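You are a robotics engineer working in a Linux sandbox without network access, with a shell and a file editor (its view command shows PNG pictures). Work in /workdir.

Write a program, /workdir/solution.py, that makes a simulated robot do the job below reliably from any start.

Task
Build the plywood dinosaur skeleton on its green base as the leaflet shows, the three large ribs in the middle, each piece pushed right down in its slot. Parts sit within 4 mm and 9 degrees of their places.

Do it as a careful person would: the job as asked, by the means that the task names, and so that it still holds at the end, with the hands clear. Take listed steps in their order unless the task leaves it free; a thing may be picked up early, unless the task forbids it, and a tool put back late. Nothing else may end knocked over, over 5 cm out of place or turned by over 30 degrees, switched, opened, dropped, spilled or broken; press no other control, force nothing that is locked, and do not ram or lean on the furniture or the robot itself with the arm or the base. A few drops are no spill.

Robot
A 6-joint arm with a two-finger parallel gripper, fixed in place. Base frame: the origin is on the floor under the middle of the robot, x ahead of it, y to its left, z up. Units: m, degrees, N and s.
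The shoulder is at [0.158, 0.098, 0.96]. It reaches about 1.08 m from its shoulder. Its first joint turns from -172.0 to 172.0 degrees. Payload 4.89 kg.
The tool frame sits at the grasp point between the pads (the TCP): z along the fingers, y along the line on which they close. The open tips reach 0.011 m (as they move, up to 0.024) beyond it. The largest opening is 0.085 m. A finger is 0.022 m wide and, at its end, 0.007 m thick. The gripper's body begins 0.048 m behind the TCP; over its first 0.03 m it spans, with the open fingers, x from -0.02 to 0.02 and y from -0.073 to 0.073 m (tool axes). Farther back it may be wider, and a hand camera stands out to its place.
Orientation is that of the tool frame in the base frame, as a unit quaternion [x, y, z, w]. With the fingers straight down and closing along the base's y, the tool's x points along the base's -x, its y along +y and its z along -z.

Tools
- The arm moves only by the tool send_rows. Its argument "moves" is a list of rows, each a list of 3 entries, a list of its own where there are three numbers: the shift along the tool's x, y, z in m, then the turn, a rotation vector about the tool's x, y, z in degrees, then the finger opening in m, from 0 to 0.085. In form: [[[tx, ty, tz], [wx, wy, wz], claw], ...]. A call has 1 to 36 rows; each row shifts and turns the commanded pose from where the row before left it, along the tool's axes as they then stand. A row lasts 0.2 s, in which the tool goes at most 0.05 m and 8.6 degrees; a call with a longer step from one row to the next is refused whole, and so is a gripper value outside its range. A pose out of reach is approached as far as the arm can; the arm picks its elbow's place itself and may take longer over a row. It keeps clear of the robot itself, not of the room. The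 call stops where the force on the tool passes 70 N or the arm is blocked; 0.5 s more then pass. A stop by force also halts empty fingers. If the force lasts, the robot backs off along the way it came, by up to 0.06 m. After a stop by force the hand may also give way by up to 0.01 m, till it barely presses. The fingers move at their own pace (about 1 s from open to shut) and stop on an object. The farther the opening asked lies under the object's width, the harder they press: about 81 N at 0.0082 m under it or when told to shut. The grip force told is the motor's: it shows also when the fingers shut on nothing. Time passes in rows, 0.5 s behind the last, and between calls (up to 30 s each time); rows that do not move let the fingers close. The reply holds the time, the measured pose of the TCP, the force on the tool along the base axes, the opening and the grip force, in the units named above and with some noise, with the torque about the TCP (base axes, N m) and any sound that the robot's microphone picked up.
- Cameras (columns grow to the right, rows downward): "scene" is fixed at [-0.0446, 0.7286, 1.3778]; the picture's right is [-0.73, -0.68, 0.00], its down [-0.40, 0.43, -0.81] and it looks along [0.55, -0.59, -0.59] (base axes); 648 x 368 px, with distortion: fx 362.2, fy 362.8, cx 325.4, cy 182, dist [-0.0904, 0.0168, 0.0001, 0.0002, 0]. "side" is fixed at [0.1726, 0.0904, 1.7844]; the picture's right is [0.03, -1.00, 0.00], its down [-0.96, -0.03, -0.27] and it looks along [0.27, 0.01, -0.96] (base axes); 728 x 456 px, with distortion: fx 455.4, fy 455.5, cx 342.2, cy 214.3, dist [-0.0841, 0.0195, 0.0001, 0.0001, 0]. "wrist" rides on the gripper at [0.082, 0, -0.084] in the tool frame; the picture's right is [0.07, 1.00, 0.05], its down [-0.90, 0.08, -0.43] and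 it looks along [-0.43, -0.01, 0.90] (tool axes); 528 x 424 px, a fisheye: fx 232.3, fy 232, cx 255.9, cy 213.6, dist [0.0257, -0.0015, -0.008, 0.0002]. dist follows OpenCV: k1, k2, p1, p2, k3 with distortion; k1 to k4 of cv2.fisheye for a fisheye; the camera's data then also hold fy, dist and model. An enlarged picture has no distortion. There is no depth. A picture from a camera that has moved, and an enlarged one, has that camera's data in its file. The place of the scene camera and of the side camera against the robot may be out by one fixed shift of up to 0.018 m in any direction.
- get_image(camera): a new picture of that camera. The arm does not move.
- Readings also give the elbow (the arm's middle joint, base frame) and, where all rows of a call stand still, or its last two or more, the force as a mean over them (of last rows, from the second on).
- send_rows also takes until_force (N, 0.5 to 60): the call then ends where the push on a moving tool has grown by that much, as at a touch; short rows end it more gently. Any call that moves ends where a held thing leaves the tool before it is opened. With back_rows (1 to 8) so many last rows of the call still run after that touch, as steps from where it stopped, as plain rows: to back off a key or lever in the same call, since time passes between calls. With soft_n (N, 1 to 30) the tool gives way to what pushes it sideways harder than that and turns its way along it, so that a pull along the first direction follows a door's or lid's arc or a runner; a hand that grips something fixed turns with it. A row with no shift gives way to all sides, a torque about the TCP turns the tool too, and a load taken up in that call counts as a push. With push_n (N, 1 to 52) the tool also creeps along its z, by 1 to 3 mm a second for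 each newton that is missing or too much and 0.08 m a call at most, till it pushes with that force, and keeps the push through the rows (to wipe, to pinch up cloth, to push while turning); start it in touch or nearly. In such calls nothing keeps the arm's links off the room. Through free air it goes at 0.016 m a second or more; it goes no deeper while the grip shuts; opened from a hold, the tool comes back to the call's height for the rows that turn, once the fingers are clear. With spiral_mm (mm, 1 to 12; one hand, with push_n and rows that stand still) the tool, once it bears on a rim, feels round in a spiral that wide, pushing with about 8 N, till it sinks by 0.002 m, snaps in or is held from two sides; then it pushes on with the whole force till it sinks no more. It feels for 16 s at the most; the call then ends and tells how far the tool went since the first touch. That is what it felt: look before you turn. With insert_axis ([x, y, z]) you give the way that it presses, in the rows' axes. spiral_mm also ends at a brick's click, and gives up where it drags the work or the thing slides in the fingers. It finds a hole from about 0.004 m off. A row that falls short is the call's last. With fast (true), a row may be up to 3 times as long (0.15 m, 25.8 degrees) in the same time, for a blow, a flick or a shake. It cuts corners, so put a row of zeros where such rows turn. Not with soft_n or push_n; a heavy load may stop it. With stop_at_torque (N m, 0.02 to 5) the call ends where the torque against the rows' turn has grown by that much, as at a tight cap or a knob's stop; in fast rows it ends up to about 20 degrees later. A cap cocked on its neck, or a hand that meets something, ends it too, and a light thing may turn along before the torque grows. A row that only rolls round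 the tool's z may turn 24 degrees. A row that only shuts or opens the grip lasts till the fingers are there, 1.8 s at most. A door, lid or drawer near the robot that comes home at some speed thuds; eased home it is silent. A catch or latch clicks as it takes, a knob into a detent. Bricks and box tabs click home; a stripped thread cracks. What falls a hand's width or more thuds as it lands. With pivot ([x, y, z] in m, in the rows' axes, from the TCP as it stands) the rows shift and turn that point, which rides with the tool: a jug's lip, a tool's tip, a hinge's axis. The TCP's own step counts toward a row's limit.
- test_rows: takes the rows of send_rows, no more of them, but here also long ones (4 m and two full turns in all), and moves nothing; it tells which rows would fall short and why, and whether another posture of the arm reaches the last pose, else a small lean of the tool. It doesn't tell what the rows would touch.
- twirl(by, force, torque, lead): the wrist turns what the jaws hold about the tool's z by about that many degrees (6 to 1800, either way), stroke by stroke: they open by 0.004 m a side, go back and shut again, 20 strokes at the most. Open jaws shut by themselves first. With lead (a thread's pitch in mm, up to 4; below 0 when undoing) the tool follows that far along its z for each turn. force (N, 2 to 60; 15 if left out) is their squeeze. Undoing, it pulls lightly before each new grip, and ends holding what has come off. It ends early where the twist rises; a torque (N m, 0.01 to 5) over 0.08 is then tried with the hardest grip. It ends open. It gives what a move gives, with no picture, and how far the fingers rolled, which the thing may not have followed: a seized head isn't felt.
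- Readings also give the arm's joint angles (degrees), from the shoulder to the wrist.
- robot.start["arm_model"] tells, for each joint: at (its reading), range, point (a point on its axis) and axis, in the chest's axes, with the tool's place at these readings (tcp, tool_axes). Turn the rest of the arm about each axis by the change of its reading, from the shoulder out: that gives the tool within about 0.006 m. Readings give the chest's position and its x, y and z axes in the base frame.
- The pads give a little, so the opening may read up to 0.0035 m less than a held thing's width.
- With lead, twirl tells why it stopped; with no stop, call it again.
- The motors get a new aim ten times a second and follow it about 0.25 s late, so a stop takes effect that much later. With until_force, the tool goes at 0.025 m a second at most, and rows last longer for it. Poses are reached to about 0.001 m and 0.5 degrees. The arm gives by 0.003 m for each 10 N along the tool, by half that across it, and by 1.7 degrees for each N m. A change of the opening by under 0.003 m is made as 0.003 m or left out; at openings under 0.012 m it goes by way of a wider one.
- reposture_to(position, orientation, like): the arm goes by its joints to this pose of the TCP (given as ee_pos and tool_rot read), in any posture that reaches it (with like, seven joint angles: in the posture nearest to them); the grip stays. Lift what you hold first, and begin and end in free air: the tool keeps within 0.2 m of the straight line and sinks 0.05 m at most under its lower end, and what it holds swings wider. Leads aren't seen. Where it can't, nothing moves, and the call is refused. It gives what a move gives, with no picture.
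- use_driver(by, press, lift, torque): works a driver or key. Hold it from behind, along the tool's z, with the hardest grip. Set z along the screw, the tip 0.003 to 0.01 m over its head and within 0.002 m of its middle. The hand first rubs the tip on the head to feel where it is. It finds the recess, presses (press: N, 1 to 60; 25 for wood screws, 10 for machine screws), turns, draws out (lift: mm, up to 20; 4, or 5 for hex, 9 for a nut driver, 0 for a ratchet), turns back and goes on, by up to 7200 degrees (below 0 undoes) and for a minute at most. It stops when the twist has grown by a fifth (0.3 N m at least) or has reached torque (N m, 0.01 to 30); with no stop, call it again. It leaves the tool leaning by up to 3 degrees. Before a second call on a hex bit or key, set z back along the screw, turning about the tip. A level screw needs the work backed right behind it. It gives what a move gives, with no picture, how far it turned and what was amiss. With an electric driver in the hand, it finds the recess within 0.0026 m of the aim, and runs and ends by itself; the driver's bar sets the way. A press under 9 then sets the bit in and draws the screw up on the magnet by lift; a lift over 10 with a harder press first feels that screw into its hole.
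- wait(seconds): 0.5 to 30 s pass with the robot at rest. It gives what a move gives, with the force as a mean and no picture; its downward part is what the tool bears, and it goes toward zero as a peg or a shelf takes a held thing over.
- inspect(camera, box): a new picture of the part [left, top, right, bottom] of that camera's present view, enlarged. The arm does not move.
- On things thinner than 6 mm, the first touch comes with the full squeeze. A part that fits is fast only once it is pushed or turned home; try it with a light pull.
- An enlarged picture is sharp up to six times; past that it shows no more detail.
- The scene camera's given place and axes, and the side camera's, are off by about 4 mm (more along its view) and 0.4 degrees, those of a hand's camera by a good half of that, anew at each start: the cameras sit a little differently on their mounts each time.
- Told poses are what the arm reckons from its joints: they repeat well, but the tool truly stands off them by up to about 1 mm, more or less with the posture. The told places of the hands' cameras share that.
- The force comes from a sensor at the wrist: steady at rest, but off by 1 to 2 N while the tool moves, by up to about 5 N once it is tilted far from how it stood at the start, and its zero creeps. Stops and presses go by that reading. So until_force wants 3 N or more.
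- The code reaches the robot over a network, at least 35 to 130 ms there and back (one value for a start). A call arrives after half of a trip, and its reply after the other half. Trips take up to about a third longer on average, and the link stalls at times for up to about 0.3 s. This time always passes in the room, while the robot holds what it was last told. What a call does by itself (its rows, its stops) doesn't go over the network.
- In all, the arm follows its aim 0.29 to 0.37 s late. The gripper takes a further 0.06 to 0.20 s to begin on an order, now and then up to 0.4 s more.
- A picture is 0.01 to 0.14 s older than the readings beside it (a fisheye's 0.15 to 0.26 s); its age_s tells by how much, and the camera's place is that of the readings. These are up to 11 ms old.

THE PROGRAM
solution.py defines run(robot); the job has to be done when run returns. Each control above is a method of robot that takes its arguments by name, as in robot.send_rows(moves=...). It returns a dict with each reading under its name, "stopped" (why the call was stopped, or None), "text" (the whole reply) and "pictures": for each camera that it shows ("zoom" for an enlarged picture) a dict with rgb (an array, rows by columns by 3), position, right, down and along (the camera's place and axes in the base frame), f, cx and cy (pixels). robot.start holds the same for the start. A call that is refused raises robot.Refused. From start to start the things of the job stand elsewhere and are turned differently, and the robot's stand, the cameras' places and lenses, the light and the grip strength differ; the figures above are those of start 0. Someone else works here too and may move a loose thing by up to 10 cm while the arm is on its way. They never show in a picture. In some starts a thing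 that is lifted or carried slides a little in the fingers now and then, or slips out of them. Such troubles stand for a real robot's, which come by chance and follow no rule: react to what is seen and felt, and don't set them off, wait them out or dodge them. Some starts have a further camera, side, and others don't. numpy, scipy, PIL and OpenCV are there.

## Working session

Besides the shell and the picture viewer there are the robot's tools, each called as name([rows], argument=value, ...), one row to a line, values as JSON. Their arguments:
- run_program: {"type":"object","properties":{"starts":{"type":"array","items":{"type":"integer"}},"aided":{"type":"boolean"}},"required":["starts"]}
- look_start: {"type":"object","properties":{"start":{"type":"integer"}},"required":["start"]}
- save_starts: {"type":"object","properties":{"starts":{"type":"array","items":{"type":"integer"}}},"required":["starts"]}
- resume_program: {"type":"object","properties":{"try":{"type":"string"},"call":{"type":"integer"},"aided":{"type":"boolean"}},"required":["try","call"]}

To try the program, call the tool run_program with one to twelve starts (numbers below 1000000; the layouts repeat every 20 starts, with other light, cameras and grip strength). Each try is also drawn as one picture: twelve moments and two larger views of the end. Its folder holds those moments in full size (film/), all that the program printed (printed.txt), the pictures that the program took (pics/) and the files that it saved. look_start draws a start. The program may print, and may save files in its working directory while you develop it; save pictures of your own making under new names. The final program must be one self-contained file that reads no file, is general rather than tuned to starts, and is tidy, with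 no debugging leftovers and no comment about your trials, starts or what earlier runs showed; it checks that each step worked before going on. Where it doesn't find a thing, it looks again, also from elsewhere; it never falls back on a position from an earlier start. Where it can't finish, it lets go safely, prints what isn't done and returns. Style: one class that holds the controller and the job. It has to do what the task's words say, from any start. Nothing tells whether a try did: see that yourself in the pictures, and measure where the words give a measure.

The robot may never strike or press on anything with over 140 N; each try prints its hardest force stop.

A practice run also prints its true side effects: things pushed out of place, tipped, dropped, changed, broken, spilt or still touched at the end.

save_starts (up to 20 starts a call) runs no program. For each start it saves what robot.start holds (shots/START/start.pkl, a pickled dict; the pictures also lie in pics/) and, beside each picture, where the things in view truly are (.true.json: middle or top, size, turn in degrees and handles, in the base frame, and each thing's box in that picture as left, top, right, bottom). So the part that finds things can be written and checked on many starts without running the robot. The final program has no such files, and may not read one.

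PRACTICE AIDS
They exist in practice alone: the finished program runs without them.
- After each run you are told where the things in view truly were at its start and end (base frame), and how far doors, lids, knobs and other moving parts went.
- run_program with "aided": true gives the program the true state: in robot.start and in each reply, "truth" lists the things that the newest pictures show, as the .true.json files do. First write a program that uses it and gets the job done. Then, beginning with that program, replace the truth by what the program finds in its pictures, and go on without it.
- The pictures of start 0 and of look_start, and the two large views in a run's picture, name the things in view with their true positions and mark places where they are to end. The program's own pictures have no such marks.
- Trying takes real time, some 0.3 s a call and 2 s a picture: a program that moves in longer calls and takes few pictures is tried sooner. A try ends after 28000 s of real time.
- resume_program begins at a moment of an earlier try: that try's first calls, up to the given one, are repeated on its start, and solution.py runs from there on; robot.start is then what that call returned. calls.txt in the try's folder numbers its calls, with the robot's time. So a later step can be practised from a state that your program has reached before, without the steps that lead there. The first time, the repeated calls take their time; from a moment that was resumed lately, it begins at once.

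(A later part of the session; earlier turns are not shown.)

```bash
cd /workdir && ls -la . src dev && cat dev/mk.sh dev/logwrap.py
```

```text
.:
total 88
drwxr-xr-x  9 agent agent  4096 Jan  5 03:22 .
drwxr-xr-x 22 root  root   4096 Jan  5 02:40 ..
drwxr-xr-x  2 agent agent  4096 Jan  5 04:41 __pycache__
drwxr-xr-x  3 agent agent  4096 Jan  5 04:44 dev
drwxr-xr-x  2 agent agent  4096 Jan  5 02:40 pics
drwxr-xr-x 27 agent agent  4096 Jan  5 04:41 runs
drwxr-xr-x 42 agent agent  4096 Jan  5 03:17 shots
-rw-r--r--  1 agent agent 48611 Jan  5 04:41 solution.py
drwxr-xr-x  2 agent agent  4096 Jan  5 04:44 src
drwxr-xr-x  3 agent agent  4096 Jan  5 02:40 start0

dev:
total 189072
drwxr-xr-x 3 agent agent     4096 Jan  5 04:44 .
drwxr-xr-x 9 agent agent     4096 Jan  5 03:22 ..
-rw-r--r-- 1 agent agent  1310947 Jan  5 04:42 a.png
-rw-r--r-- 1 agent agent    46636 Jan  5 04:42 all.py
-rw-r--r-- 1 agent agent   944440 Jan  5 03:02 b.png
-rw-r--r-- 1 agent agent     3318 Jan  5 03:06 base.py
-rw-r--r-- 1 agent agent      925 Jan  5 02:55 e1.py
-rw-r--r-- 1 agent agent     1502 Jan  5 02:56 e2.py
-rw-r--r-- 1 agent agent     2569 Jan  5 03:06 e3.py
-rw-r--r-- 1 agent agent     1713 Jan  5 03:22 e4.py
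-rw-r--r-- 1 agent agent 81386557 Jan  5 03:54 faceon.pkl
-rw-r--r-- 1 agent agent      691 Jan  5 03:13 holders.py
-rw-r--r-- 1 agent agent  3150468 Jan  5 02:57 leaf.png
-rw-r--r-- 1 agent agent     2617 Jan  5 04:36 lib.py
-rw-r--r-- 1 agent agent     1109 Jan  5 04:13 logwrap.py
-rw-r--r-- 1 agent agent  4333733 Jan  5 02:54 m_scene.png
-rw-r--r-- 1 agent agent  4000960 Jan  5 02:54 m_side.png
-rw-r--r-- 1 agent agent  4013327 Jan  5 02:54 m_wrist.png
-rwxr-xr-x 1 agent agent      174 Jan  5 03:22 mk.sh
-rw-r--r-- 1 agent agent  4165439 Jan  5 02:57 parts.png
-rw-r--r-- 1 agent agent     1257 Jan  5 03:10 sizes.py
drwxr-xr-x 2 agent agent     4096 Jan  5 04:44 src_v1
-rw-r--r-- 1 agent agent 90110347 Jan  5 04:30 survey.pkl
-rw-r--r-- 1 agent agent      579 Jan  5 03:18 t1.py
-rw-r--r-- 1 agent agent     1568 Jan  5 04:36 t10.py
-rw-r--r-- 1 agent agent      696 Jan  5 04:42 t11.py
-rw-r--r-- 1 agent agent     1535 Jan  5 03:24 t2.py
-rw-r--r-- 1 agent agent     2312 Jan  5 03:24 t3.py
-rw-r--r-- 1 agent agent      228 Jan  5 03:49 t4.py
-rw-r--r-- 1 agent agent      755 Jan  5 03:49 t5.py
-rw-r--r-- 1 agent agent     1887 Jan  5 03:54 t6.py
-rw-r--r-- 1 agent agent     2744 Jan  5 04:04 t7.py
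-rw-r--r-- 1 agent agent     1302 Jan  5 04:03 t8.py
-rw-r--r-- 1 agent agent     1055 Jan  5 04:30 t9.py
-rw-r--r-- 1 agent agent      965 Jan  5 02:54 tab.py
-rw-r--r-- 1 agent agent      842 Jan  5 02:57 u.py
-rw-r--r-- 1 agent agent      872 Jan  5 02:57 v1.py
-rw-r--r-- 1 agent agent      222 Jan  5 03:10 v2.py
-rw-r--r-- 1 agent agent     1270 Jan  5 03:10 v3.py
-rw-r--r-- 1 agent agent     2596 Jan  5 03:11 v4.py
-rw-r--r-- 1 agent agent      866 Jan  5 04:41 x1.py

src:
total 88
drwxr-xr-x 2 agent agent  4096 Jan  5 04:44 .
drwxr-xr-x 9 agent agent  4096 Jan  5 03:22 ..
-rw-r--r-- 1 agent agent   730 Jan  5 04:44 a_head.py
-rw-r--r-- 1 agent agent  4522 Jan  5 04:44 b_kit.py
-rw-r--r-- 1 agent agent 16796 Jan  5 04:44 c_vision.py
-rw-r--r-- 1 agent agent 11966 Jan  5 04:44 d_search.py
-rw-r--r-- 1 agent agent  3377 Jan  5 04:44 e_grips.py
-rw-r--r-- 1 agent agent  9104 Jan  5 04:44 m_control.py
-rw-r--r-- 1 agent agent  9149 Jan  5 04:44 n_find.py
-rw-r--r-- 1 agent agent  4274 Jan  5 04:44 p_job.py
#!/bin/bash
# mk.sh [extra files]: builds a dev solution.py with logging
cd /workdir; cat src/[a-z]_*.py "$@" dev/logwrap.py > solution.py; python3 -m py_compile solution.py

import pickle as _pk, traceback as _tb
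class _Log:
    def __init__(s,r):
        s._r=r; s.start=r.start; s.Refused=r.Refused; s.log=[('start',{},r.start)]
    def __getattr__(s,n):
        f=getattr(s._r,n)
        def g(**k):
            rep=f(**k); s.log.append((n,k,rep)); return rep
        return g
_run=run
def run(robot):
    w=_Log(robot)
    try: _run(w)
    except Exception: _tb.print_exc(file=__import__('sys').stdout)
    finally: _pk.dump(w.log,open('log.pkl','wb'))
def dbg(*a):
    def f(x):
        if isinstance(x,np.ndarray) and x.shape==(4,4):
            return '<'+' '.join(f'{v:.1f}' for v in x[:3,3]*1000)+' | '+' '.join(f'{v:.1f}' for v in Rotation.from_matrix(x[:3,:3]).as_rotvec(degrees=True))+'>'
        if isinstance(x,np.ndarray): return str(np.round(x,3).tolist())
        if isinstance(x,(float,np.floating)): return f'{x:.4g}'
        return str(x)
    print(*map(f,a),file=open('dbg.txt','a'))
def sounds(r): return [l for l in r['text'].split('\n') if not l.startswith(('time','ee_pos','tool_rot','force','torque','grip_w','grasp_f','joint','elbow','chest','stopped'))]
```

```bash
cd /workdir && cat src/a_head.py src/b_kit.py src/c_vision.py
```

```text
"""Builds the plywood dinosaur skeleton on its green base, in the leaflet's order.

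Every piece of the kit is a flat outline with a thickness. These outlines are fitted to the
edges in the hand camera's pictures: in the holder before a piece is gripped, in the fingers
before it is put in, and in the skeleton afterwards.
"""
from types import SimpleNamespace

import cv2
import numpy as np
from scipy import fft, ndimage
from scipy.spatial import cKDTree
from scipy.spatial.transform import Rotation

MM = 0.001
DEG = np.pi / 180
UP = np.array([0.0, 0.0, 1.0])
OPEN = 0.085
MOST_LEAN = 57 * DEG

# How far a fit may move what stands on the table: mm along x, y, z, then degrees about them.
ON_TABLE = (2, 2, 0.1, 0.02, 0.02, 1)

# The kit's drawing in mm, as pairs x, z. Its true size is measured by the camera.
# Symmetrical pieces are given by their right half.
HALF_OUTLINES = {
    "small leg frame": """0,77 13,75 21,57.5 22,23.3 15,15.3 15,11 20,11 20,2 21.6,0 32.5,0
        34.2,2.3 34.2,11 40,11 40,15.4 32.3,24.3 38.2,54.7 34.2,83.2 21.2,103.2 12.6,109 5.2,109
        3.25,106 3.25,95""",
    "large leg frame": """0,88.1 21.8,86 30,62.5 30.8,23.3 26.6,15.5 26.6,11 30.8,11 30.8,2.3 32.5,0
        43.5,0 45,2.2 45,11 51,11 51,15.4 45.1,24.2 51,60.5 47,94.2 32,114.1 12,120 5.2,120
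        3.25,117 3.25,106""",
    "large rib": """3.25,62 3.25,51 5.2,48 10.7,48 12.9,57.8 24.8,54 30,38.5 30,19.6 24,0 32,0
        40,18.5 40,43.3 28.8,65 7,80 7,94 4,97""",
    "small rib": """3.25,42 3.25,31 5.2,28 10.8,28 12.9,37.5 19.3,33.8 21.1,26.2 21.1,13.6 14.3,0
        23,0 31,12.8 31,29.7 22.4,45 7,60 7,74 4,77""",
    "tail bone": "3.25,14 3.25,3 5.2,0 12,0 13.1,8.1 21,14 21,20 9,26 6,41.1 3.1,44",
    "neck frill": """3.25,14 3.25,3 5.2,0 22,0 36,12 45.7,25 41,34.7 43.7,45.7 35.8,52.7 34.2,63.6
        24.4,66.7 19,76 8.6,74.3 0,80""",
    "horn piece": "9.5,11 9.5,3 11.6,0 17.8,0 20,17.2 24,34.8 22,57 19,57 14,35.2 8,22",
}
OUTLINES = {
    "skull": """-44,0 44,0 38,17.2 27,27 23.1,46.2 20,46.2 15,31 6.2,34.3 -0.8,45.1 -4,45.4
        -5.75,43 -5.75,36 -12.25,36 -12.25,43 -14,45.8 -36,47 -44,40""",
    "backbone": """-190,4 -188,0 -166,6 -147.5,14 -136.5,14 -124,26 -112.5,26 -100,35 -88,35
        -71.2,45 -69.25,48 -69.25,59 -62.75,59 -62.75,48 -60.8,45 -49.5,49 -38.5,49 -22,50 5.5,49
        16.5,46 27.5,46 38.5,41 49.5,41 60.8,34 62.75,37 62.75,48 69.25,48 69.25,37 71.2,34
        86.5,26 97.5,26 104,20 122,13 172,20 188,32 140,32 140,53 122,53 122,32 104,32 102,52
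        97.2,54 95.25,51 95.25,40 88.75,40 88.75,51 86.8,54 71.5,62 60.5,62 49.2,69 47.25,66
        47.25,55 40.75,55 40.75,66 38.8,69 27.2,74 25.25,71 25.25,60 18.75,60 18.75,71 16.8,74
        5.2,77 3.25,74 3.25,63 -3.25,63 -3.25,74 -5.2,77 -16.8,78 -18.75,75 -18.75,64 -25.25,64
        -25.25,75 -27.2,78 -38.8,77 -40.75,74 -40.75,63 -47.25,63 -47.25,74 -49.2,77 -60.5,73
        -71.5,73 -88.8,63 -90.75,60 -90.75,49 -97.25,49 -97.25,60 -99.2,63 -112.8,50 -114.75,47
        -114.75,38 -121.25,38 -121.25,47 -123.2,50 -136.8,38 -138.75,35 -138.75,26 -145.25,26
        -145.25,35 -147.2,38 -168,20""",
}

BASE = (250, 120, 16)
PLY, SKULL_THICKNESS = 6, 18.5

# How the kit is laid out: boxes of each holder (size, place, tint), then its pieces (kind, place).
HOLDERS = {
    "rib holder": (
        [((200, 230, 16), (0, 0, 0), "black")],
        [("large rib", (-48, 30, 6)), ("large rib", (48, 30, 6)), ("large rib", (0, 90, 6)),
         ("small rib", (-48, -30, 6)), ("small rib", (48, -30, 6)), ("tail bone", (-66, -90, 6)),
         ("tail bone", (0, -90, 6)), ("tail bone", (66, -90, 6))]),
    "leg holder": (
        [((200, 230, 16), (0, 0, 0), "black")],
        [("small leg frame", (0, 30, 6)), ("large leg frame", (0, 90, 6)),
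         ("neck frill", (0, -30, 6)), ("horn piece", (62, -90, 6))]),
    "backbone holder": (
        [((180, 56, 8), (0, 0, 0), "wood"), ((6, 36, 75), (66, 0, 8), "wood"),
         ((6, 36, 75), (-66, 0, 8), "wood")],
        [("backbone", (0, 0, 12))]),
    "table": ([], [("skull", (0, 0, 0))]),
}

# The leaflet's steps: the piece, its x and z on the base, and its turn in degrees.
STEPS = (
    ("small leg frame", 66, 5, 90),
    ("large leg frame", -66, 5, 90),
    ("backbone", 0, 52, 0),
    ("large rib", 22, 50, 90),
    ("large rib", 0, 53, 90),
    ("large rib", -22, 54, 90),
    ("small rib", 44, 65, 90),
    ("small rib", -44, 73, 90),
    ("tail bone", -94, 87, 90),
    ("tail bone", -118, 76, 90),
    ("tail bone", -142, 64, 90),
    ("neck frill", 92, 78, 90),
    ("skull", 149, 84, 0),
    ("horn piece", 140, 109, 90),
)

# For each piece: x, z of the finger tips on it, its width if it is taken by its edges and not
# by its faces, and how far it slides from the first possible touch down into its seat.
GRIPS = {
    "small leg frame": ((0, 83), None, 11),
    "large leg frame": ((0, 94), None, 11),
    "backbone": ((0, 51), None, 28),
    "large rib": ((0, 81.5), 14, 28),
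    "small rib": ((0, 61.5), 14, 28),
    "tail bone": ((0, 12.5), 42, 28),
    "neck frill": ((0, 54), None, 28),
    "skull": ((-18, 15), None, 21),
    "horn piece": ((0, 26), 48, 22),
}

# The leaflet's stand seen from its side, in widths of the leaflet.
LEAFLET = ((0, 0), (0.47, 0), (0.31, 0.64))

def frame(position=(0, 0, 0), yaw=0.0):
    """An upright pose, as a 4 x 4 matrix."""
    return nudge([*position, 0, 0, yaw])


def nudge(step):
    """The pose for a shift followed by a rotation vector."""
    pose = np.eye(4)
    pose[:3, :3] = cv2.Rodrigues(np.array(step[3:6], float))[0]
    pose[:3, 3] = step[:3]
    return pose


def shifted(pose, shift):
    return frame(shift) @ pose


def about(point, step):
    """A nudge that turns about the given point."""
    return frame(point) @ nudge(step) @ frame(-np.asarray(point))


def transform(pose, points):
    return np.asarray(points) @ pose[:3, :3].T + pose[:3, 3]


def transform_each(poses, points):
    return points @ poses[:, :3, :3].transpose(0, 2, 1) + poses[:, None, :3, 3]


def nudges(point, steps):
    """A pose for each of many steps, all turning about the given point."""
    poses = np.tile(np.eye(4), (len(steps), 1, 1))
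    poses[:, :3, :3] = Rotation.from_rotvec(steps[:, 3:]).as_matrix()
    poses[:, :3, 3] = steps[:, :3] + point - poses[:, :3, :3] @ point
    return poses


def axes_at(position, x, z):
    pose = frame(position)
    pose[:3, :3] = np.array([x, np.cross(z, x), z]).T
    return pose


def inverse(pose):
    return np.linalg.inv(pose)


def yaw_of(pose):
    return np.arctan2(pose[1, 0], pose[0, 0])


def turn_between(first, second):
    """The rotation vector from one pose to another, in the first one's axes."""
    return Rotation.from_matrix(first[:3, :3].T @ second[:3, :3]).as_rotvec()


def length(vectors):
    return np.linalg.norm(vectors, axis=-1)


def unit(vectors):
    return vectors / np.maximum(length(vectors), 1e-12)[..., None]


def grid(*axes):
    return np.stack(np.meshgrid(*axes, indexing="ij"), -1)


def outline_of(kind):
    text = HALF_OUTLINES.get(kind) or OUTLINES[kind]
    points = np.array([pair.split(",") for pair in text.split()], float)
    if kind in HALF_OUTLINES:
        points = np.vstack([points, points[points[:, 0] > 0][::-1] * [-1, 1]])
    return points


def prism(outline, thickness, pose, tint=None):
    """A body with an anticlockwise outline in its x, z plane and a thickness along its y."""
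    count = len(outline)
    corners = np.insert(outline, 1, 0, axis=1)
    following = np.roll(corners, -1, axis=0)
    rims = unit(np.cross([0, 1, 0], following - corners))
    face = np.tile([0.0, 1.0, 0.0], (count, 1))
    half = face * thickness / 2
    body = SimpleNamespace(
        outline=outline, thickness=thickness, pose=pose, tint=tint,
        low=(corners - half).min(0), high=(corners + half).max(0),
        middle=(corners.min(0) + corners.max(0)) / 2,
        starts=np.vstack([corners + half, corners - half, corners - half]),
        ends=np.vstack([following + half, following - half, corners + half]),
        first_faces=np.vstack([face, -face, np.roll(rims, 1, axis=0)]),
        second_faces=np.vstack([rims, rims, rims]))
    if tint:
        body.skin = skin(body, {"wood": 3, "white": 12}.get(tint, 6) * MM)
    return body


def block(size, pose, tint=None):
    """A box that stands on its origin."""
    x, y, z = size
    return prism(np.array([[-x / 2, 0], [x / 2, 0], [x / 2, z], [-x / 2, z]]), y, pose, tint)


def posed(body, pose):
    return SimpleNamespace(**{**vars(body), "pose": pose})


def inside(outline, points):
    """Which points of the plane lie within an outline."""
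    a, b = outline, np.roll(outline, -1, axis=0)
    x, z = points[:, :1], points[:, 1:]
    spans = (a[:, 1] > z) != (b[:, 1] > z)
    slope = (b[:, 0] - a[:, 0]) / np.where(a[:, 1] == b[:, 1], 1, b[:, 1] - a[:, 1])
    return (spans & (x < a[:, 0] + (z - a[:, 1]) * slope)).sum(1) % 2 == 1


def cross2(a, b):
    return a[..., 0] * b[..., 1] - a[..., 1] * b[..., 0]


def blocked(starts, ends, bodies):
    """Which of the straight lines from starts to ends pass through one of the bodies."""
    hit = np.zeros(len(starts), bool)
    for body in bodies:
        back = inverse(body.pose)
        origin = transform(back, starts)
        way = transform(back, ends) - origin + 1e-12
        low, high = (body.low - origin) / way, (body.high - origin) / way
        enter = np.maximum(np.minimum(low, high).max(1), 0)
        leave = np.minimum(np.maximum(low, high).min(1), 1)
        near = np.flatnonzero((enter < leave) & ~hit)
        if body.outline is None:
            hit[near] = True
        elif len(near):
            first = (origin + way * enter[:, None])[near, ::2]
            span = (way * (leave - enter)[:, None])[near, None, ::2]
            sides = np.roll(body.outline, -1, axis=0) - body.outline
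            gap = body.outline - first[:, None]
            divisor = cross2(span, sides) + 1e-30
            s, t = cross2(gap, sides) / divisor, cross2(gap, span) / divisor
            crossing = ((s > 0) & (s < 1) & (t > 0) & (t < 1)).any(1)
            hit[near] = crossing | inside(body.outline, first)
    return hit


def view_of(picture, correction=np.eye(4), screens=(), paper=0.0):
    """A picture with its lens, its pose, the bodies that hide a part of it, and its tints."""
    pose = np.eye(4)
    axes = np.array([picture["right"], picture["down"], picture["along"]]).T
    pose[:3, :3] = Rotation.from_matrix(axes).as_matrix()
    pose[:3, 3] = picture["position"]
    rgb = cv2.GaussianBlur(np.asarray(picture["rgb"], np.float32), (0, 0), 0.7)
    red, green, blue = np.moveaxis(np.log(rgb + 10), 2, 0)
    light = (red + green + blue) / 3
    warmth = red - 0.35 * green - 0.65 * blue - paper
    return SimpleNamespace(
        rgb=rgb, pose=pose @ correction, screens=list(screens),
        tints={"wood": warmth, "green": green - (red + blue) / 2, "white": light,
               "black": warmth - light},
        focal=np.array([picture["f"], picture.get("fy", picture["f"])]),
        centre=np.array([picture["cx"], picture["cy"]]) - 0.5,
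        size=np.array(rgb.shape[1::-1]),
        dist=picture.get("dist"), fisheye=picture.get("model") == "fisheye")


def project(view, points, pose=None):
    """Pixels of points, seen from the view's own pose or from another one."""
    local = transform(inverse(view.pose if pose is None else pose), points)
    flat, depth, k = local[..., :2], local[..., 2:], view.dist
    if view.fisheye:
        radius = length(flat)[..., None] + 1e-12
        angle = np.minimum(np.arctan2(radius, depth), 1.5)
        flat = flat / radius * angle * np.polyval([k[3], k[2], k[1], k[0], 1], angle ** 2)
    else:
        flat = flat / np.maximum(depth, 1e-3)
        if k is not None:
            square = np.minimum((flat ** 2).sum(-1, keepdims=True), 2)
            flat = flat * np.polyval([k[4], k[1], k[0], 1], square)
    return flat * view.focal + view.centre


def rays_of(view, pixels):
    """The directions in which the view sees these pixels."""
    flat = (np.reshape(pixels, (-1, 1, 2)) - view.centre) / view.focal
    undistort = cv2.fisheye.undistortPoints if view.fisheye else cv2.undistortPoints
    local = np.insert(undistort(flat, np.eye(3), view.dist)[:, 0], 2, 1, axis=1)
    return unit(local) @ view.pose[:3, :3].T


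def in_picture(view, pixels, margin=2):
    within = ((pixels > margin) & (pixels < view.size - 1 - margin)).all(-1)
    if view.fisheye:
        within &= length(pixels - view.centre) < 0.48 * view.size[0] - margin
    return within


def sample(image, pixels):
    """The image's values at any array of pixels."""
    flat = np.asarray(pixels, np.float32).reshape(-1, 2)
    padded = np.pad(flat, ((0, 1024 - len(flat) % 1024), (0, 0))).reshape(-1, 1024, 2)
    values = cv2.remap(image, padded, None, cv2.INTER_LINEAR, borderMode=cv2.BORDER_REPLICATE)
    channels = image.shape[2:]
    return values.reshape(-1, *channels)[:len(flat)].reshape(pixels.shape[:-1] + channels)


def pixels_per_metre(view, body):
    middle = transform(body.pose, body.middle)
    return view.focal[0] / length(middle - view.pose[:3, 3])


def edge_points(view, body, bodies, spacing=5):
    """Points on the edges of a body that the view shows, with outward normals in the picture."""
    eye = view.pose[:3, 3]
    scale = pixels_per_metre(view, body)
    counts = np.maximum(length(body.ends - body.starts) * scale / spacing, 1).astype(int)
    edge = np.repeat(np.arange(len(counts)), counts)
    share = (np.arange(len(edge)) - (np.cumsum(counts) - counts)[edge] + 1) / (counts[edge] + 1)
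    along = (body.ends - body.starts)[edge]
    local = body.starts[edge] + share[:, None] * along
    first, second = body.first_faces[edge], body.second_faces[edge]
    sight = unit(transform(inverse(body.pose), eye) - local)
    facing = np.array([(first * sight).sum(1), (second * sight).sum(1)]) > 0
    outer = facing[0] != facing[1]
    keep = outer | (facing[0] & ((first * second).sum(1) < np.cos(14 * DEG)))
    local, along, outer = local[keep], unit(along[keep]), outer[keep]
    outward = unit(first + second)[keep]
    points = transform(body.pose, local)
    beside = transform(body.pose, local + 0.1 * MM * outward)
    pixels = project(view, points)
    stretch = project(view, transform(body.pose, local + 0.1 * MM * along)) - pixels
    normals = unit(stretch)[:, ::-1] * [1, -1]
    normals *= np.where((normals * (project(view, beside) - pixels)).sum(1) < 0, -1, 1)[:, None]
    seen = in_picture(view, pixels, 4) & (length(stretch) > 0.02 * MM * scale)
    seen[seen] = ~blocked(beside[seen], eye, bodies + view.screens)
    alike = [other for other in bodies if other.tint == body.tint]
    clear = outer & seen
    clear[clear] = ~blocked(beside[clear], 2 * beside[clear] - eye, alike)
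    return SimpleNamespace(local=local[seen], pixels=pixels[seen], normals=normals[seen],
                           clear=clear[seen], scale=scale)


def find_edges(image, pixels, normals, reach, least):
    """How far along each normal the image has an edge, and whether it has one at all.

    In an image of one channel, only an edge at which the value falls counts.
    """
    reach = int(np.ceil(reach))
    steps = np.arange(-reach - 2, reach + 3)
    line = pixels[:, None] + steps[:, None] * normals[:, None]
    across = normals[:, None, ::-1] * [1.3, -1.3]
    profile = sum(sample(image, line + side * across) for side in (-1, 0, 1)) / 3
    slope = profile[:, :-2] - profile[:, 2:]
    if image.ndim == 3:
        slope = length(slope)
    before, here, after = slope[:, :-2], slope[:, 1:-1], slope[:, 2:]
    peaks = (here >= before) & (here > after) & (here > least)
    merit = peaks * np.sqrt(np.abs(here)) * np.exp(-(steps[2:-2] / reach) ** 2)
    best = np.arange(len(pixels)), merit.argmax(1)
    bend = np.minimum(before[best] - 2 * here[best] + after[best], -1e-6)
    found = peaks[best]
    return found * (best[1] - reach + 0.5 * (before[best] - after[best]) / bend), found


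def match_edges(view, body, bodies, reach):
    """Pairs points on a body's edges with edges in the picture.

    From afar only the outer edges are used, by the body's colour; close by, all of them.
    """
    edges = edge_points(view, body, bodies)
    pixels, normals = edges.pixels, edges.normals
    span = max(reach * edges.scale, 2)
    if reach > 0.9 * MM:
        offsets, found = find_edges(view.tints[body.tint], pixels, normals, span, 0.07)
        found &= edges.clear
    else:
        offsets, found = find_edges(view.rgb, pixels, normals, span, 7)
        a, b = cKDTree(pixels).query_pairs(5, output_type="ndarray").T
        gap = np.abs(((pixels[a] - pixels[b]) * normals[a]).sum(1))
        crowded = (np.abs((normals[a] * normals[b]).sum(1)) > 0.9) & (gap > 0.7) & (gap < 3.5)
        found[a[crowded]] = found[b[crowded]] = False
    targets = pixels + offsets[:, None] * normals
    return edges.local[found], targets[found], normals[found], span


def fit(views, bodies, place, spread, others=(), reaches=(4, 2, 1, 0.6, 0.4)):
    """Least squares fit of bodies to the edges in the views.

    place(x) gives the poses of the bodies and of the cameras, spread tells how far from zero
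    each x may be, and reaches how far (mm) edges are sought in each round.
    """
    spread = np.asarray(spread, float)
    x = np.zeros(len(spread))
    for reach in reaches:
        poses, cameras = place(x * spread)
        now = [posed(body, pose) for body, pose in zip(bodies, poses)]
        matches = [(i, j, *match_edges(posed(view, cameras[i]), body, now + list(others),
                                       reach * MM))
                   for i, view in enumerate(views) for j, body in enumerate(now)]

        def misses(x):
            poses, cameras = place(x * spread)
            return np.concatenate([
                ((project(views[i], transform(poses[j], local), cameras[i]) - targets)
                 * normals).sum(1) for i, j, local, targets, normals, _ in matches])

        spans = np.concatenate([np.full(len(match[2]), match[5]) for match in matches])
        miss = misses(x)
        slopes = np.array([(misses(x + 1e-3 * step) - miss) / 1e-3 for step in np.eye(len(x))]).T
        for tighten in (0.7, 0.5, 0.35, 0.25, 0.2, 0.15):
            width = np.maximum(spans * tighten, 0.5)
            weighted = slopes.T / (1 + (miss / width) ** 2) ** 2
            x = x - np.linalg.solve(weighted @ slopes + np.eye(len(x)), weighted @ miss + x)
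            miss = misses(x)
    return x * spread


def agreement(views, bodies, others=(), doubt=10):
    """The share of the bodies' outer edges that the views show where the poses put them.

    It tends to a half where there are fewer edge points to check than doubt.
    """
    hits = []
    for view in views:
        for body in bodies:
            edges = edge_points(view, body, [*bodies, *others])
            span = max(0.8 * MM * edges.scale, 1.2)
            offsets, found = find_edges(view.tints[body.tint], edges.pixels, edges.normals,
                                        span, 0.06)
            hits.extend((found & (np.abs(offsets) < span))[edges.clear])
    return (np.sum(hits) + doubt / 2) / (len(hits) + doubt)


def green_patches(view):
    """Green things taken for the base, the likeliest first: the pose that its size suggests."""
    red, green, blue = np.moveaxis(np.log(cv2.GaussianBlur(view.rgb, (0, 0), 1) + 10), 2, 0)
    greenness = np.minimum(green - red - np.median(green - red) + 0.1,
                           green - blue - np.median(green - blue))
    mask = cv2.morphologyEx((greenness > 0.25).astype(np.uint8), cv2.MORPH_OPEN, np.ones((3, 3)))
    labels, count = ndimage.label(mask)
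    merits = ndimage.sum(greenness ** 2, labels, np.arange(1, count + 1))
    poses = []
    for index in np.argsort(-merits)[:3]:
        hull = cv2.convexHull(np.argwhere(labels == index + 1)[:, ::-1].astype(np.float32))
        rays = rays_of(view, hull)
        if len(hull) > 3 and rays[:, 2].max() < -0.1:
            (x, y), (a, b), angle = cv2.minAreaRect(np.float32(rays[:, :2] / -rays[:, 2:]))
            drop = np.sqrt(BASE[0] * BASE[1] / (a * b)) * MM
            poses.append(frame(view.pose[:3, 3] + drop * np.array([x, y, -1]),
                               (angle + 90 * (b > a)) * DEG))
    return poses


def meeting_point(lines):
    """The point nearest to lines that are each given by two points."""
    across = [np.eye(3) - np.outer(unit(b - a), unit(b - a)) for a, b in lines]
    return np.linalg.solve(sum(across), sum(m @ a for m, (a, _) in zip(across, lines)))


def corners_of(body, margin=0.0):
    return transform(body.pose, grid(*zip(body.low - margin, body.high + margin)).reshape(-1, 3))


def middle_of(body):
    return transform(body.pose, body.middle)


def tip_reach(opening):
    """How far the finger tips stand out beyond the TCP."""
    return np.interp(opening, [0, 0.02, 0.04, 0.06, 0.085], [23.7, 23.4, 21.7, 18.3, 11]) * MM


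def boxes_at(pose, spans, margin=0.0):
    """Boxes that are given by their spans in mm along the axes of a pose."""
    return [SimpleNamespace(pose=pose, low=box[:, 0], high=box[:, 1], outline=None)
            for box in np.array(spans) * MM + [-margin, margin]]


def hand_boxes(tool, opening, margin=0.0):
    """Boxes around the fingers, the gripper and, last, its camera."""
    tip, inner = tip_reach(opening) / MM, opening / 2 / MM
    finger = [((-11, 11), (inner, inner + 7.5), (tip - 38, tip)),
              ((-8, 8), (inner + 7, inner + 14), (tip - 38, tip - 6)),
              ((-14, 14), (inner, inner + 31), (tip - 58, tip - 36)),
              ((-20, 20), (4, min(inner + 62, 73)), (-95, tip - 52))]
    other_finger = [(x, (-y[1], -y[0]), z) for x, y, z in finger]
    body = [((-20, 20), (-40, 40), (-80, -48)), ((-42, 42), (-44, 44), (-310, -76)),
            ((-60, -40), (-25, 25), (-125, -78)), ((42, 110), (-20, 20), (-130, -74))]
    return boxes_at(tool, finger + other_finger + body, margin)
```

```bash
cd /workdir && cat src/d_search.py src/e_grips.py
```

```text
def covered(view, bodies, stride=3):
    """The mask of the pixels behind which one of the bodies lies."""
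    pixels = grid(np.arange(1, view.size[1], stride), np.arange(1, view.size[0], stride))[..., ::-1]
    eye = view.pose[:3, 3]
    hit = blocked(eye + 2 * rays_of(view, pixels), eye, bodies).reshape(pixels.shape[:2])
    return cv2.resize(hit.astype(np.float32), tuple(view.size)) > 0


def paper_tint(views):
    """The warmth of the brightest pixels that are not washed out, which show the leaflet."""
    light, warmth = (np.concatenate([view.tints[tint][view.rgb.max(-1) < 248] for view in views])
                     for tint in ("white", "wood"))
    return np.median(warmth[light > np.percentile(light, 98)])


def likeness(view, tint):
    """From 0 to 1, how much each pixel looks like plywood or like the green base."""
    green = np.clip((view.tints["green"] - 0.2) / 0.1, 0, 1)
    if tint == "green":
        return green
    return np.clip((view.tints["wood"] - 0.03) / 0.12, 0, 1) * (1 - green)


def carve(views, masks, points):
    """For each point, how well the masks of all views that see it agree that it is filled."""
    doubt, count = np.zeros(points.shape[:-1], np.float32), 0
    for view, mask in zip(views, masks):
        pixels = project(view, points)
        values = sample(np.where(covered(view, view.screens), np.nan, mask), pixels)
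        seen = in_picture(view, pixels, 6) & ~np.isnan(values)
        doubt += np.where(seen, 1 - values, 0)
        count = count + seen
    return np.exp(-6 * doubt / np.maximum(count, 1)) * (count >= 2)


def filling(body, pitch):
    """Points that fill a body, in its own axes."""
    axes = [np.linspace(low, high, 2 * max(round((high - low) / pitch), 1) + 1)[1::2]
            for low, high in zip(body.low, body.high)]
    points = grid(*axes).reshape(-1, 3)
    return points[inside(body.outline, points[:, ::2])]


def upright_places(wood, points, bodies, count=4):
    """The upright poses at which a group of bodies best covers a carved grid of points."""
    pitch = length(points[1, 0, 0] - points[0, 0, 0])
    heights = points[0, 0, :, 2]
    filled = np.vstack([transform(body.pose, filling(body, 2 * MM)) for body in bodies])
    level = np.abs(filled[:, 2:] - heights).argmin(1)
    keep = np.abs(filled[:, 2] - heights[level]) <= 1.1 * MM
    filled, level = filled[keep], level[keep]
    contrast = (ndimage.gaussian_filter(wood, (0.7, 0.7, 0))
                - 0.6 * ndimage.gaussian_filter(wood, (5, 5, 0)))
    spectrum = fft.rfft2(contrast, axes=(0, 1))
    heading = np.arctan2(*(points[1, 0, 0] - points[0, 0, 0])[1::-1])
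    results = []
    for yaw in np.arange(0, 360, 3) * DEG:
        cells = np.round(transform(frame(yaw=yaw), filled)[:, :2] / pitch).astype(int)
        pattern = np.zeros_like(contrast)
        np.add.at(pattern, (cells[:, 0], cells[:, 1], level), 1 / len(cells))
        merit = fft.irfft2((spectrum * fft.rfft2(pattern, axes=(0, 1)).conj()).sum(2),
                           wood.shape[:2])
        cell = np.unravel_index(merit.argmax(), merit.shape)
        results.append((merit[cell], frame([*points[cell][0, :2], 0], heading + yaw)))
    poses = []
    for _, pose in sorted(results, key=lambda result: -result[0]):
        if all(length(pose[:3, 3] - other[:3, 3]) > 0.03
               or length(turn_between(pose, other)) > 25 * DEG for other in poses):
            poses.append(pose)
    return poses[:count]


def fit_together(views, bodies, spread, others=(), reaches=(4, 2, 1, 0.6, 0.4)):
    """The rigid motion that brings a group of bodies onto their edges in the views."""
    middle = np.mean([transform(body.pose, body.middle) for body in bodies], axis=0)

    def place(x):
        return [about(middle, x) @ body.pose for body in bodies], [view.pose for view in views]

    spread = np.array(spread) * np.repeat([MM, DEG], 3)
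    return about(middle, fit(views, bodies, place, spread, others, reaches))


def find_leaflet(views, site):
    """A wedge for the leaflet, whose foot is the longest pale edge on the table beyond the site."""
    pitch = 4 * MM
    floor = grid(np.arange(0.04, 0.36, pitch), np.arange(-0.42, 0.42, pitch), [0])[:, :, 0]
    images = [np.dstack([np.log(view.rgb[..., 0] + 10), view.tints["wood"]])
              + np.where(covered(view, view.screens), np.nan, 0)[..., None] for view in views]
    best = (0, None)
    for yaw in np.arange(-36, 37) * DEG:
        pose = site @ frame(yaw=yaw)
        total, count = 0, 1e-6
        for view, image in zip(views, images):
            pixels = project(view, transform(pose, floor))
            values = sample(image, pixels)
            rise = (values[3:] - values[:-3]).min(-1)
            seen = in_picture(view, pixels)[3:] & ~np.isnan(rise)
            total, count = total + np.where(seen, np.clip(rise, 0, 0.16) - 0.09, 0), count + seen
        run = np.cumsum(total / count, axis=1)
        gain = run - np.minimum.accumulate(run, axis=1)
        row, last = np.unravel_index(gain.argmax(), gain.shape)
        first = run[row, :last + 1].argmin()
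        if gain[row, last] > best[0]:
            width = (last - first) * pitch
            foot = frame((floor[row + 1, first] + floor[row + 2, last]) / 2)
            best = (gain[row, last], prism(np.array(LEAFLET) * width, width, pose @ foot, "white"))
    return best[1]


def skin(body, pitch):
    """Points on the surface of a body, in its own axes."""
    sides = np.roll(body.outline, -1, axis=0)
    rim = np.vstack([np.linspace(a, b, int(length(b - a) / pitch) + 1, endpoint=False)
                     for a, b in zip(body.outline, sides)])
    face = np.unique(filling(body, pitch)[:, ::2], axis=0)
    layers = np.linspace(body.low[1], body.high[1], int(body.thickness / pitch) + 2)
    return np.vstack([np.insert(rim, 1, y, axis=1) for y in layers]
                     + [np.insert(face, 1, y, axis=1) for y in layers[[0, -1]]])


def distances(body, points):
    """How far points lie outside a body's bounding box; below zero within it."""
    local = transform(inverse(body.pose), points)
    beyond = np.maximum(body.low - local, local - body.high)
    return length(np.maximum(beyond, 0)) + np.minimum(beyond.max(-1), 0)



def best_upright(views, group, marks, solid, points, others):
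    """The best pose of a group as drawn, sought by its marks in a carved grid, and its merit."""
    def placed(bodies, pose):
        return [posed(body, pose @ body.drawn) for body in bodies]

    results = []
    for found in upright_places(solid, points, placed(marks, np.eye(4))):
        near = sorted(views, key=lambda view: length((view.pose - found)[:2, 3]))[:5]
        for pose in (found, found @ frame(yaw=np.pi)):
            pose = fit_together(near, placed(group, pose), (5, 5, 0.1, 0.01, 0.01, 3), others,
                                (9, 6, 3, 1.5)) @ pose
            merit = agreement(near, placed(group, pose), others, doubt=100)
            results.append((merit, pose))
        if max(merit for merit, _ in results) > 0.8:
            break
    dbg('   upright', group[0].kind, np.array([r[0] for r in results]))
    return max(results, key=lambda result: result[0])


def evidence(view, bodies):
    """For each pixel: 1 for wood that the bodies do not explain, -1 for no wood, else 0."""
    def near(bodies):
        return ndimage.binary_dilation(covered(view, bodies), iterations=2)

    wood = likeness(view, "wood")
    news = (~near([body for body in bodies if body.tint == "wood"])
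            * (1 - 0.5 * near([body for body in bodies if body.tint == "white"])))
    return np.float32((wood - 1 + wood * news) * ~near(view.screens))


def stray_wood(views, bodies, centre):
    """Clouds of points, in wood that is none of the bodies, around a point on the table."""
    span = np.arange(-0.26, 0.26, 4 * MM)
    points = centre + grid(span, span, np.arange(3, 190, 4) * MM)
    masks = [evidence(view, bodies) for view in views]
    solid = carve(views, [cv2.dilate(np.minimum(mask + 1, 1), None) for mask in masks], points) > 0.5
    news = sum(sample(mask, project(view, points[solid])) for view, mask in zip(views, masks))
    solid[solid] = (news > 0.4 * len(views)) & ~blocked(points[solid], points[solid], bodies)
    labels, count = ndimage.label(ndimage.binary_dilation(solid, iterations=2))
    clouds = [points[solid][labels[solid] == label + 1] for label in range(count)]
    return sorted((cloud for cloud in clouds if len(cloud) > 20),
                  key=lambda cloud: length(cloud - centre)[:].min() / 0.05
                  - np.log(min(len(cloud), 200)))


def best_pose(views, piece, cloud, others):
    """The best pose of a piece that lies in any way within a cloud of points, and its merit."""
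    masks = [cv2.GaussianBlur(evidence(view, others), (0, 0), 2) for view in views]
    random = np.random.default_rng(0)
    points = random.permutation(filling(piece, 2 * MM))[:220]
    middle = points.mean(0)
    levers = np.sqrt(points.var(0).sum() - points.var(0))

    def merits(poses):
        total, world = 0, transform_each(poses, points)
        for view, mask in zip(views, masks):
            facing = np.abs(poses[:, :3, 1] @ unit(cloud.mean(0) - view.pose[:3, 3]))
            pixels = project(view, world)
            total += (sample(mask, pixels) * in_picture(view, pixels)).mean(1) * (facing + 0.35)
        return total

    turns = Rotation.from_quat(random.normal(size=(4000, 4))).as_rotvec()
    places = (random.choice(cloud, len(turns)) + 2 * cloud.mean(0)) / 3
    poses = np.vstack([[piece.pose], nudges(middle, np.hstack([places - middle, turns]))])
    scores = merits(poses)
    for count, rounds, stride in ((1000, 5, 7), (300, 14, 4), (100, 30, 2), (40, 40, 1)):
        order = np.argsort(-scores)[:count]
        poses, scores = poses[order], scores[order]
        for _ in range(rounds):
            steps = random.normal(0, stride * MM, (count, 6)) / [1, 1, 1, *levers]
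            trials = poses @ nudges(middle, steps * (random.random((count, 6)) < 0.6))
            trial_scores = merits(trials)
            better = trial_scores > scores
            poses[better], scores[better] = trials[better], trial_scores[better]

    results, tried = [], []
    for pose in poses[np.argsort(-scores)]:
        world = transform(pose, points)
        if len(tried) < 6 and all(tree.query(world)[0].max() > 6 * MM for tree in tried):
            tried.append(cKDTree(transform(pose, filling(piece, 2 * MM))))
            pose = fit_together(views, [posed(piece, pose)], (5, 5, 5, 8, 8, 8), others,
                                (5, 3, 2, 1, 0.8, 0.5)) @ pose
            results.append((agreement(views, [posed(piece, pose)], others, doubt=60), pose))
    dbg('   poses', piece.kind, scores.max(), np.array([r[0] for r in results]))
    return max(results, key=lambda result: result[0])


def slide_between_pads(view, piece, tool, pad):
    """The pose of a held piece after the slide between the pads that best suits its edges."""
    edges = edge_points(view, piece, [piece], spacing=3)
    lever = length(corners_of(piece) - pad).max()
    down = unit(UP @ tool[:3, :3] * [-1, 0, -1])
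    slides = grid(np.arange(-1.5, 11, 0.5), [-0.6, 0, 0.6], np.arange(-12, 13)).reshape(-1, 3)
    turns = slides[:, 2] * 0.6 * MM / lever
    steps = np.hstack([slides[:, :2] @ [down, np.cross(down, [0, 1, 0])] * MM,
                       turns[:, None] * [0, 1, 0]])
    poses = tool @ nudges(transform(inverse(tool), pad), steps) @ inverse(tool) @ piece.pose
    pixels = project(view, transform_each(poses, edges.local))
    image = np.log(view.rgb + 10)
    rise = sample(image, pixels + 1.2 * edges.normals) - sample(image, pixels - 1.2 * edges.normals)
    telling = (pixels * edges.normals).sum(-1).std(0) > 0.4 * MM * edges.scale
    merit = np.tanh(length(rise) / 0.15)[:, telling].sum(1) / (telling.sum() + 10)
    return poses[np.argmax(merit - np.abs(slides) @ [0.004, 0.04, 0.008])]


def grip_on(point, across, width, along, pad):
    """A grip that puts a point of a piece at pad: so far beside and behind the tips' middle."""
    pose = axes_at(point, np.cross(across, along), along)
    return SimpleNamespace(pose=pose @ frame([-pad[0], 0, pad[1] - tip_reach(width)]),
                           point=point, width=width, opening=min(width + 9 * MM, OPEN))


def usual_grips(piece, mm):
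    """The two grips from above on a piece."""
    (x, z), span, _ = GRIPS[piece.kind]
    across, width = (np.eye(3)[0], span * mm) if span else (np.eye(3)[1], piece.thickness)
    return [grip_on(np.array([x, 0, z + 8]) * mm, side * across, width, -UP, (0, 8 * mm))
            for side in (1, -1)]


def pinches(piece):
    """Where two fingers can hold a piece: middle, direction, width, and how askew the sides are."""
    flat = np.unique(filling(piece, 9 * MM)[:, ::2], axis=0)
    for offset in np.array([[1, 1], [1, -1], [-1, 1], [-1, -1]]) * 2.5 * MM:
        flat = flat[inside(piece.outline, flat + offset)]
    found = [(np.insert(point, 1, 0), np.eye(3)[1], piece.thickness, 0.0) for point in flat]

    corners = np.insert(piece.outline, 1, 0, axis=1)
    rim = [(point, unit(np.cross([0, 1, 0], b - a)))
           for a, b in zip(corners, np.roll(corners, -1, axis=0))
           for point in np.linspace(a, b, int(length(b - a) / MM) + 1)[4:-4]]
    points, normals = np.array(rim).transpose(1, 0, 2)
    a, b = np.triu_indices(len(points), 1)
    chords, across = points[b] - points[a], unit(normals[b] - normals[a])
    widths = (chords * across).sum(1)
    askew = np.arcsin(np.minimum(length(normals[a] + normals[b]) / 2, 1))
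    good = np.flatnonzero((length(np.cross(chords, across)) < 0.6 * MM) & (askew < 11 * DEG)
                          & (widths > 5 * MM) & (widths < OPEN - 6 * MM))
    taken = []
    for i in good[np.argsort(askew[good])]:
        ends = points[[a[i], b[i]]]
        if all(length(ends - other).max() > 4.5 * MM for other in taken):
            taken.append(ends)
            found.append((ends.mean(0), across[i], widths[i], askew[i]))
    return found


def other_grips(piece):
    """All grips on a piece as it lies for which the hand leans little enough, with their flaws."""
    grips = []
    centre = filling(piece, 3 * MM).mean(0)
    down = -UP @ piece.pose[:3, :3]
    for point, across, width, askew in pinches(piece):
        first = UP if across[1] else np.eye(3)[1]
        for angle in np.arange(0, 360, 15 if across[1] else 9) * DEG:
            along = first * np.cos(angle) + np.cross(across, first) * np.sin(angle)
            if along @ down < np.cos(MOST_LEAN):
                continue
            for side in (1, -1):
                lower = np.sign(np.cross(side * across, along) @ down)
                for rank, (x, z) in enumerate(((0, 9), (6, 5), (0, 2.5), (9, 2))):
                    grip = grip_on(point, side * across, width, along, (lower * x * MM, z * MM))
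                    grip.flaw = rank + askew / (3 * DEG) + length(point - centre) / 0.03
                    grips.append(grip)
    return grips


def in_the_way(points, boxes, *shifts):
    """Which points the boxes meet as they go through a row of shifts."""
    hit = np.zeros(len(points), bool)
    for shift in shifts:
        hit |= blocked(points, points - shift, boxes)
        points = points - shift
    return hit
```

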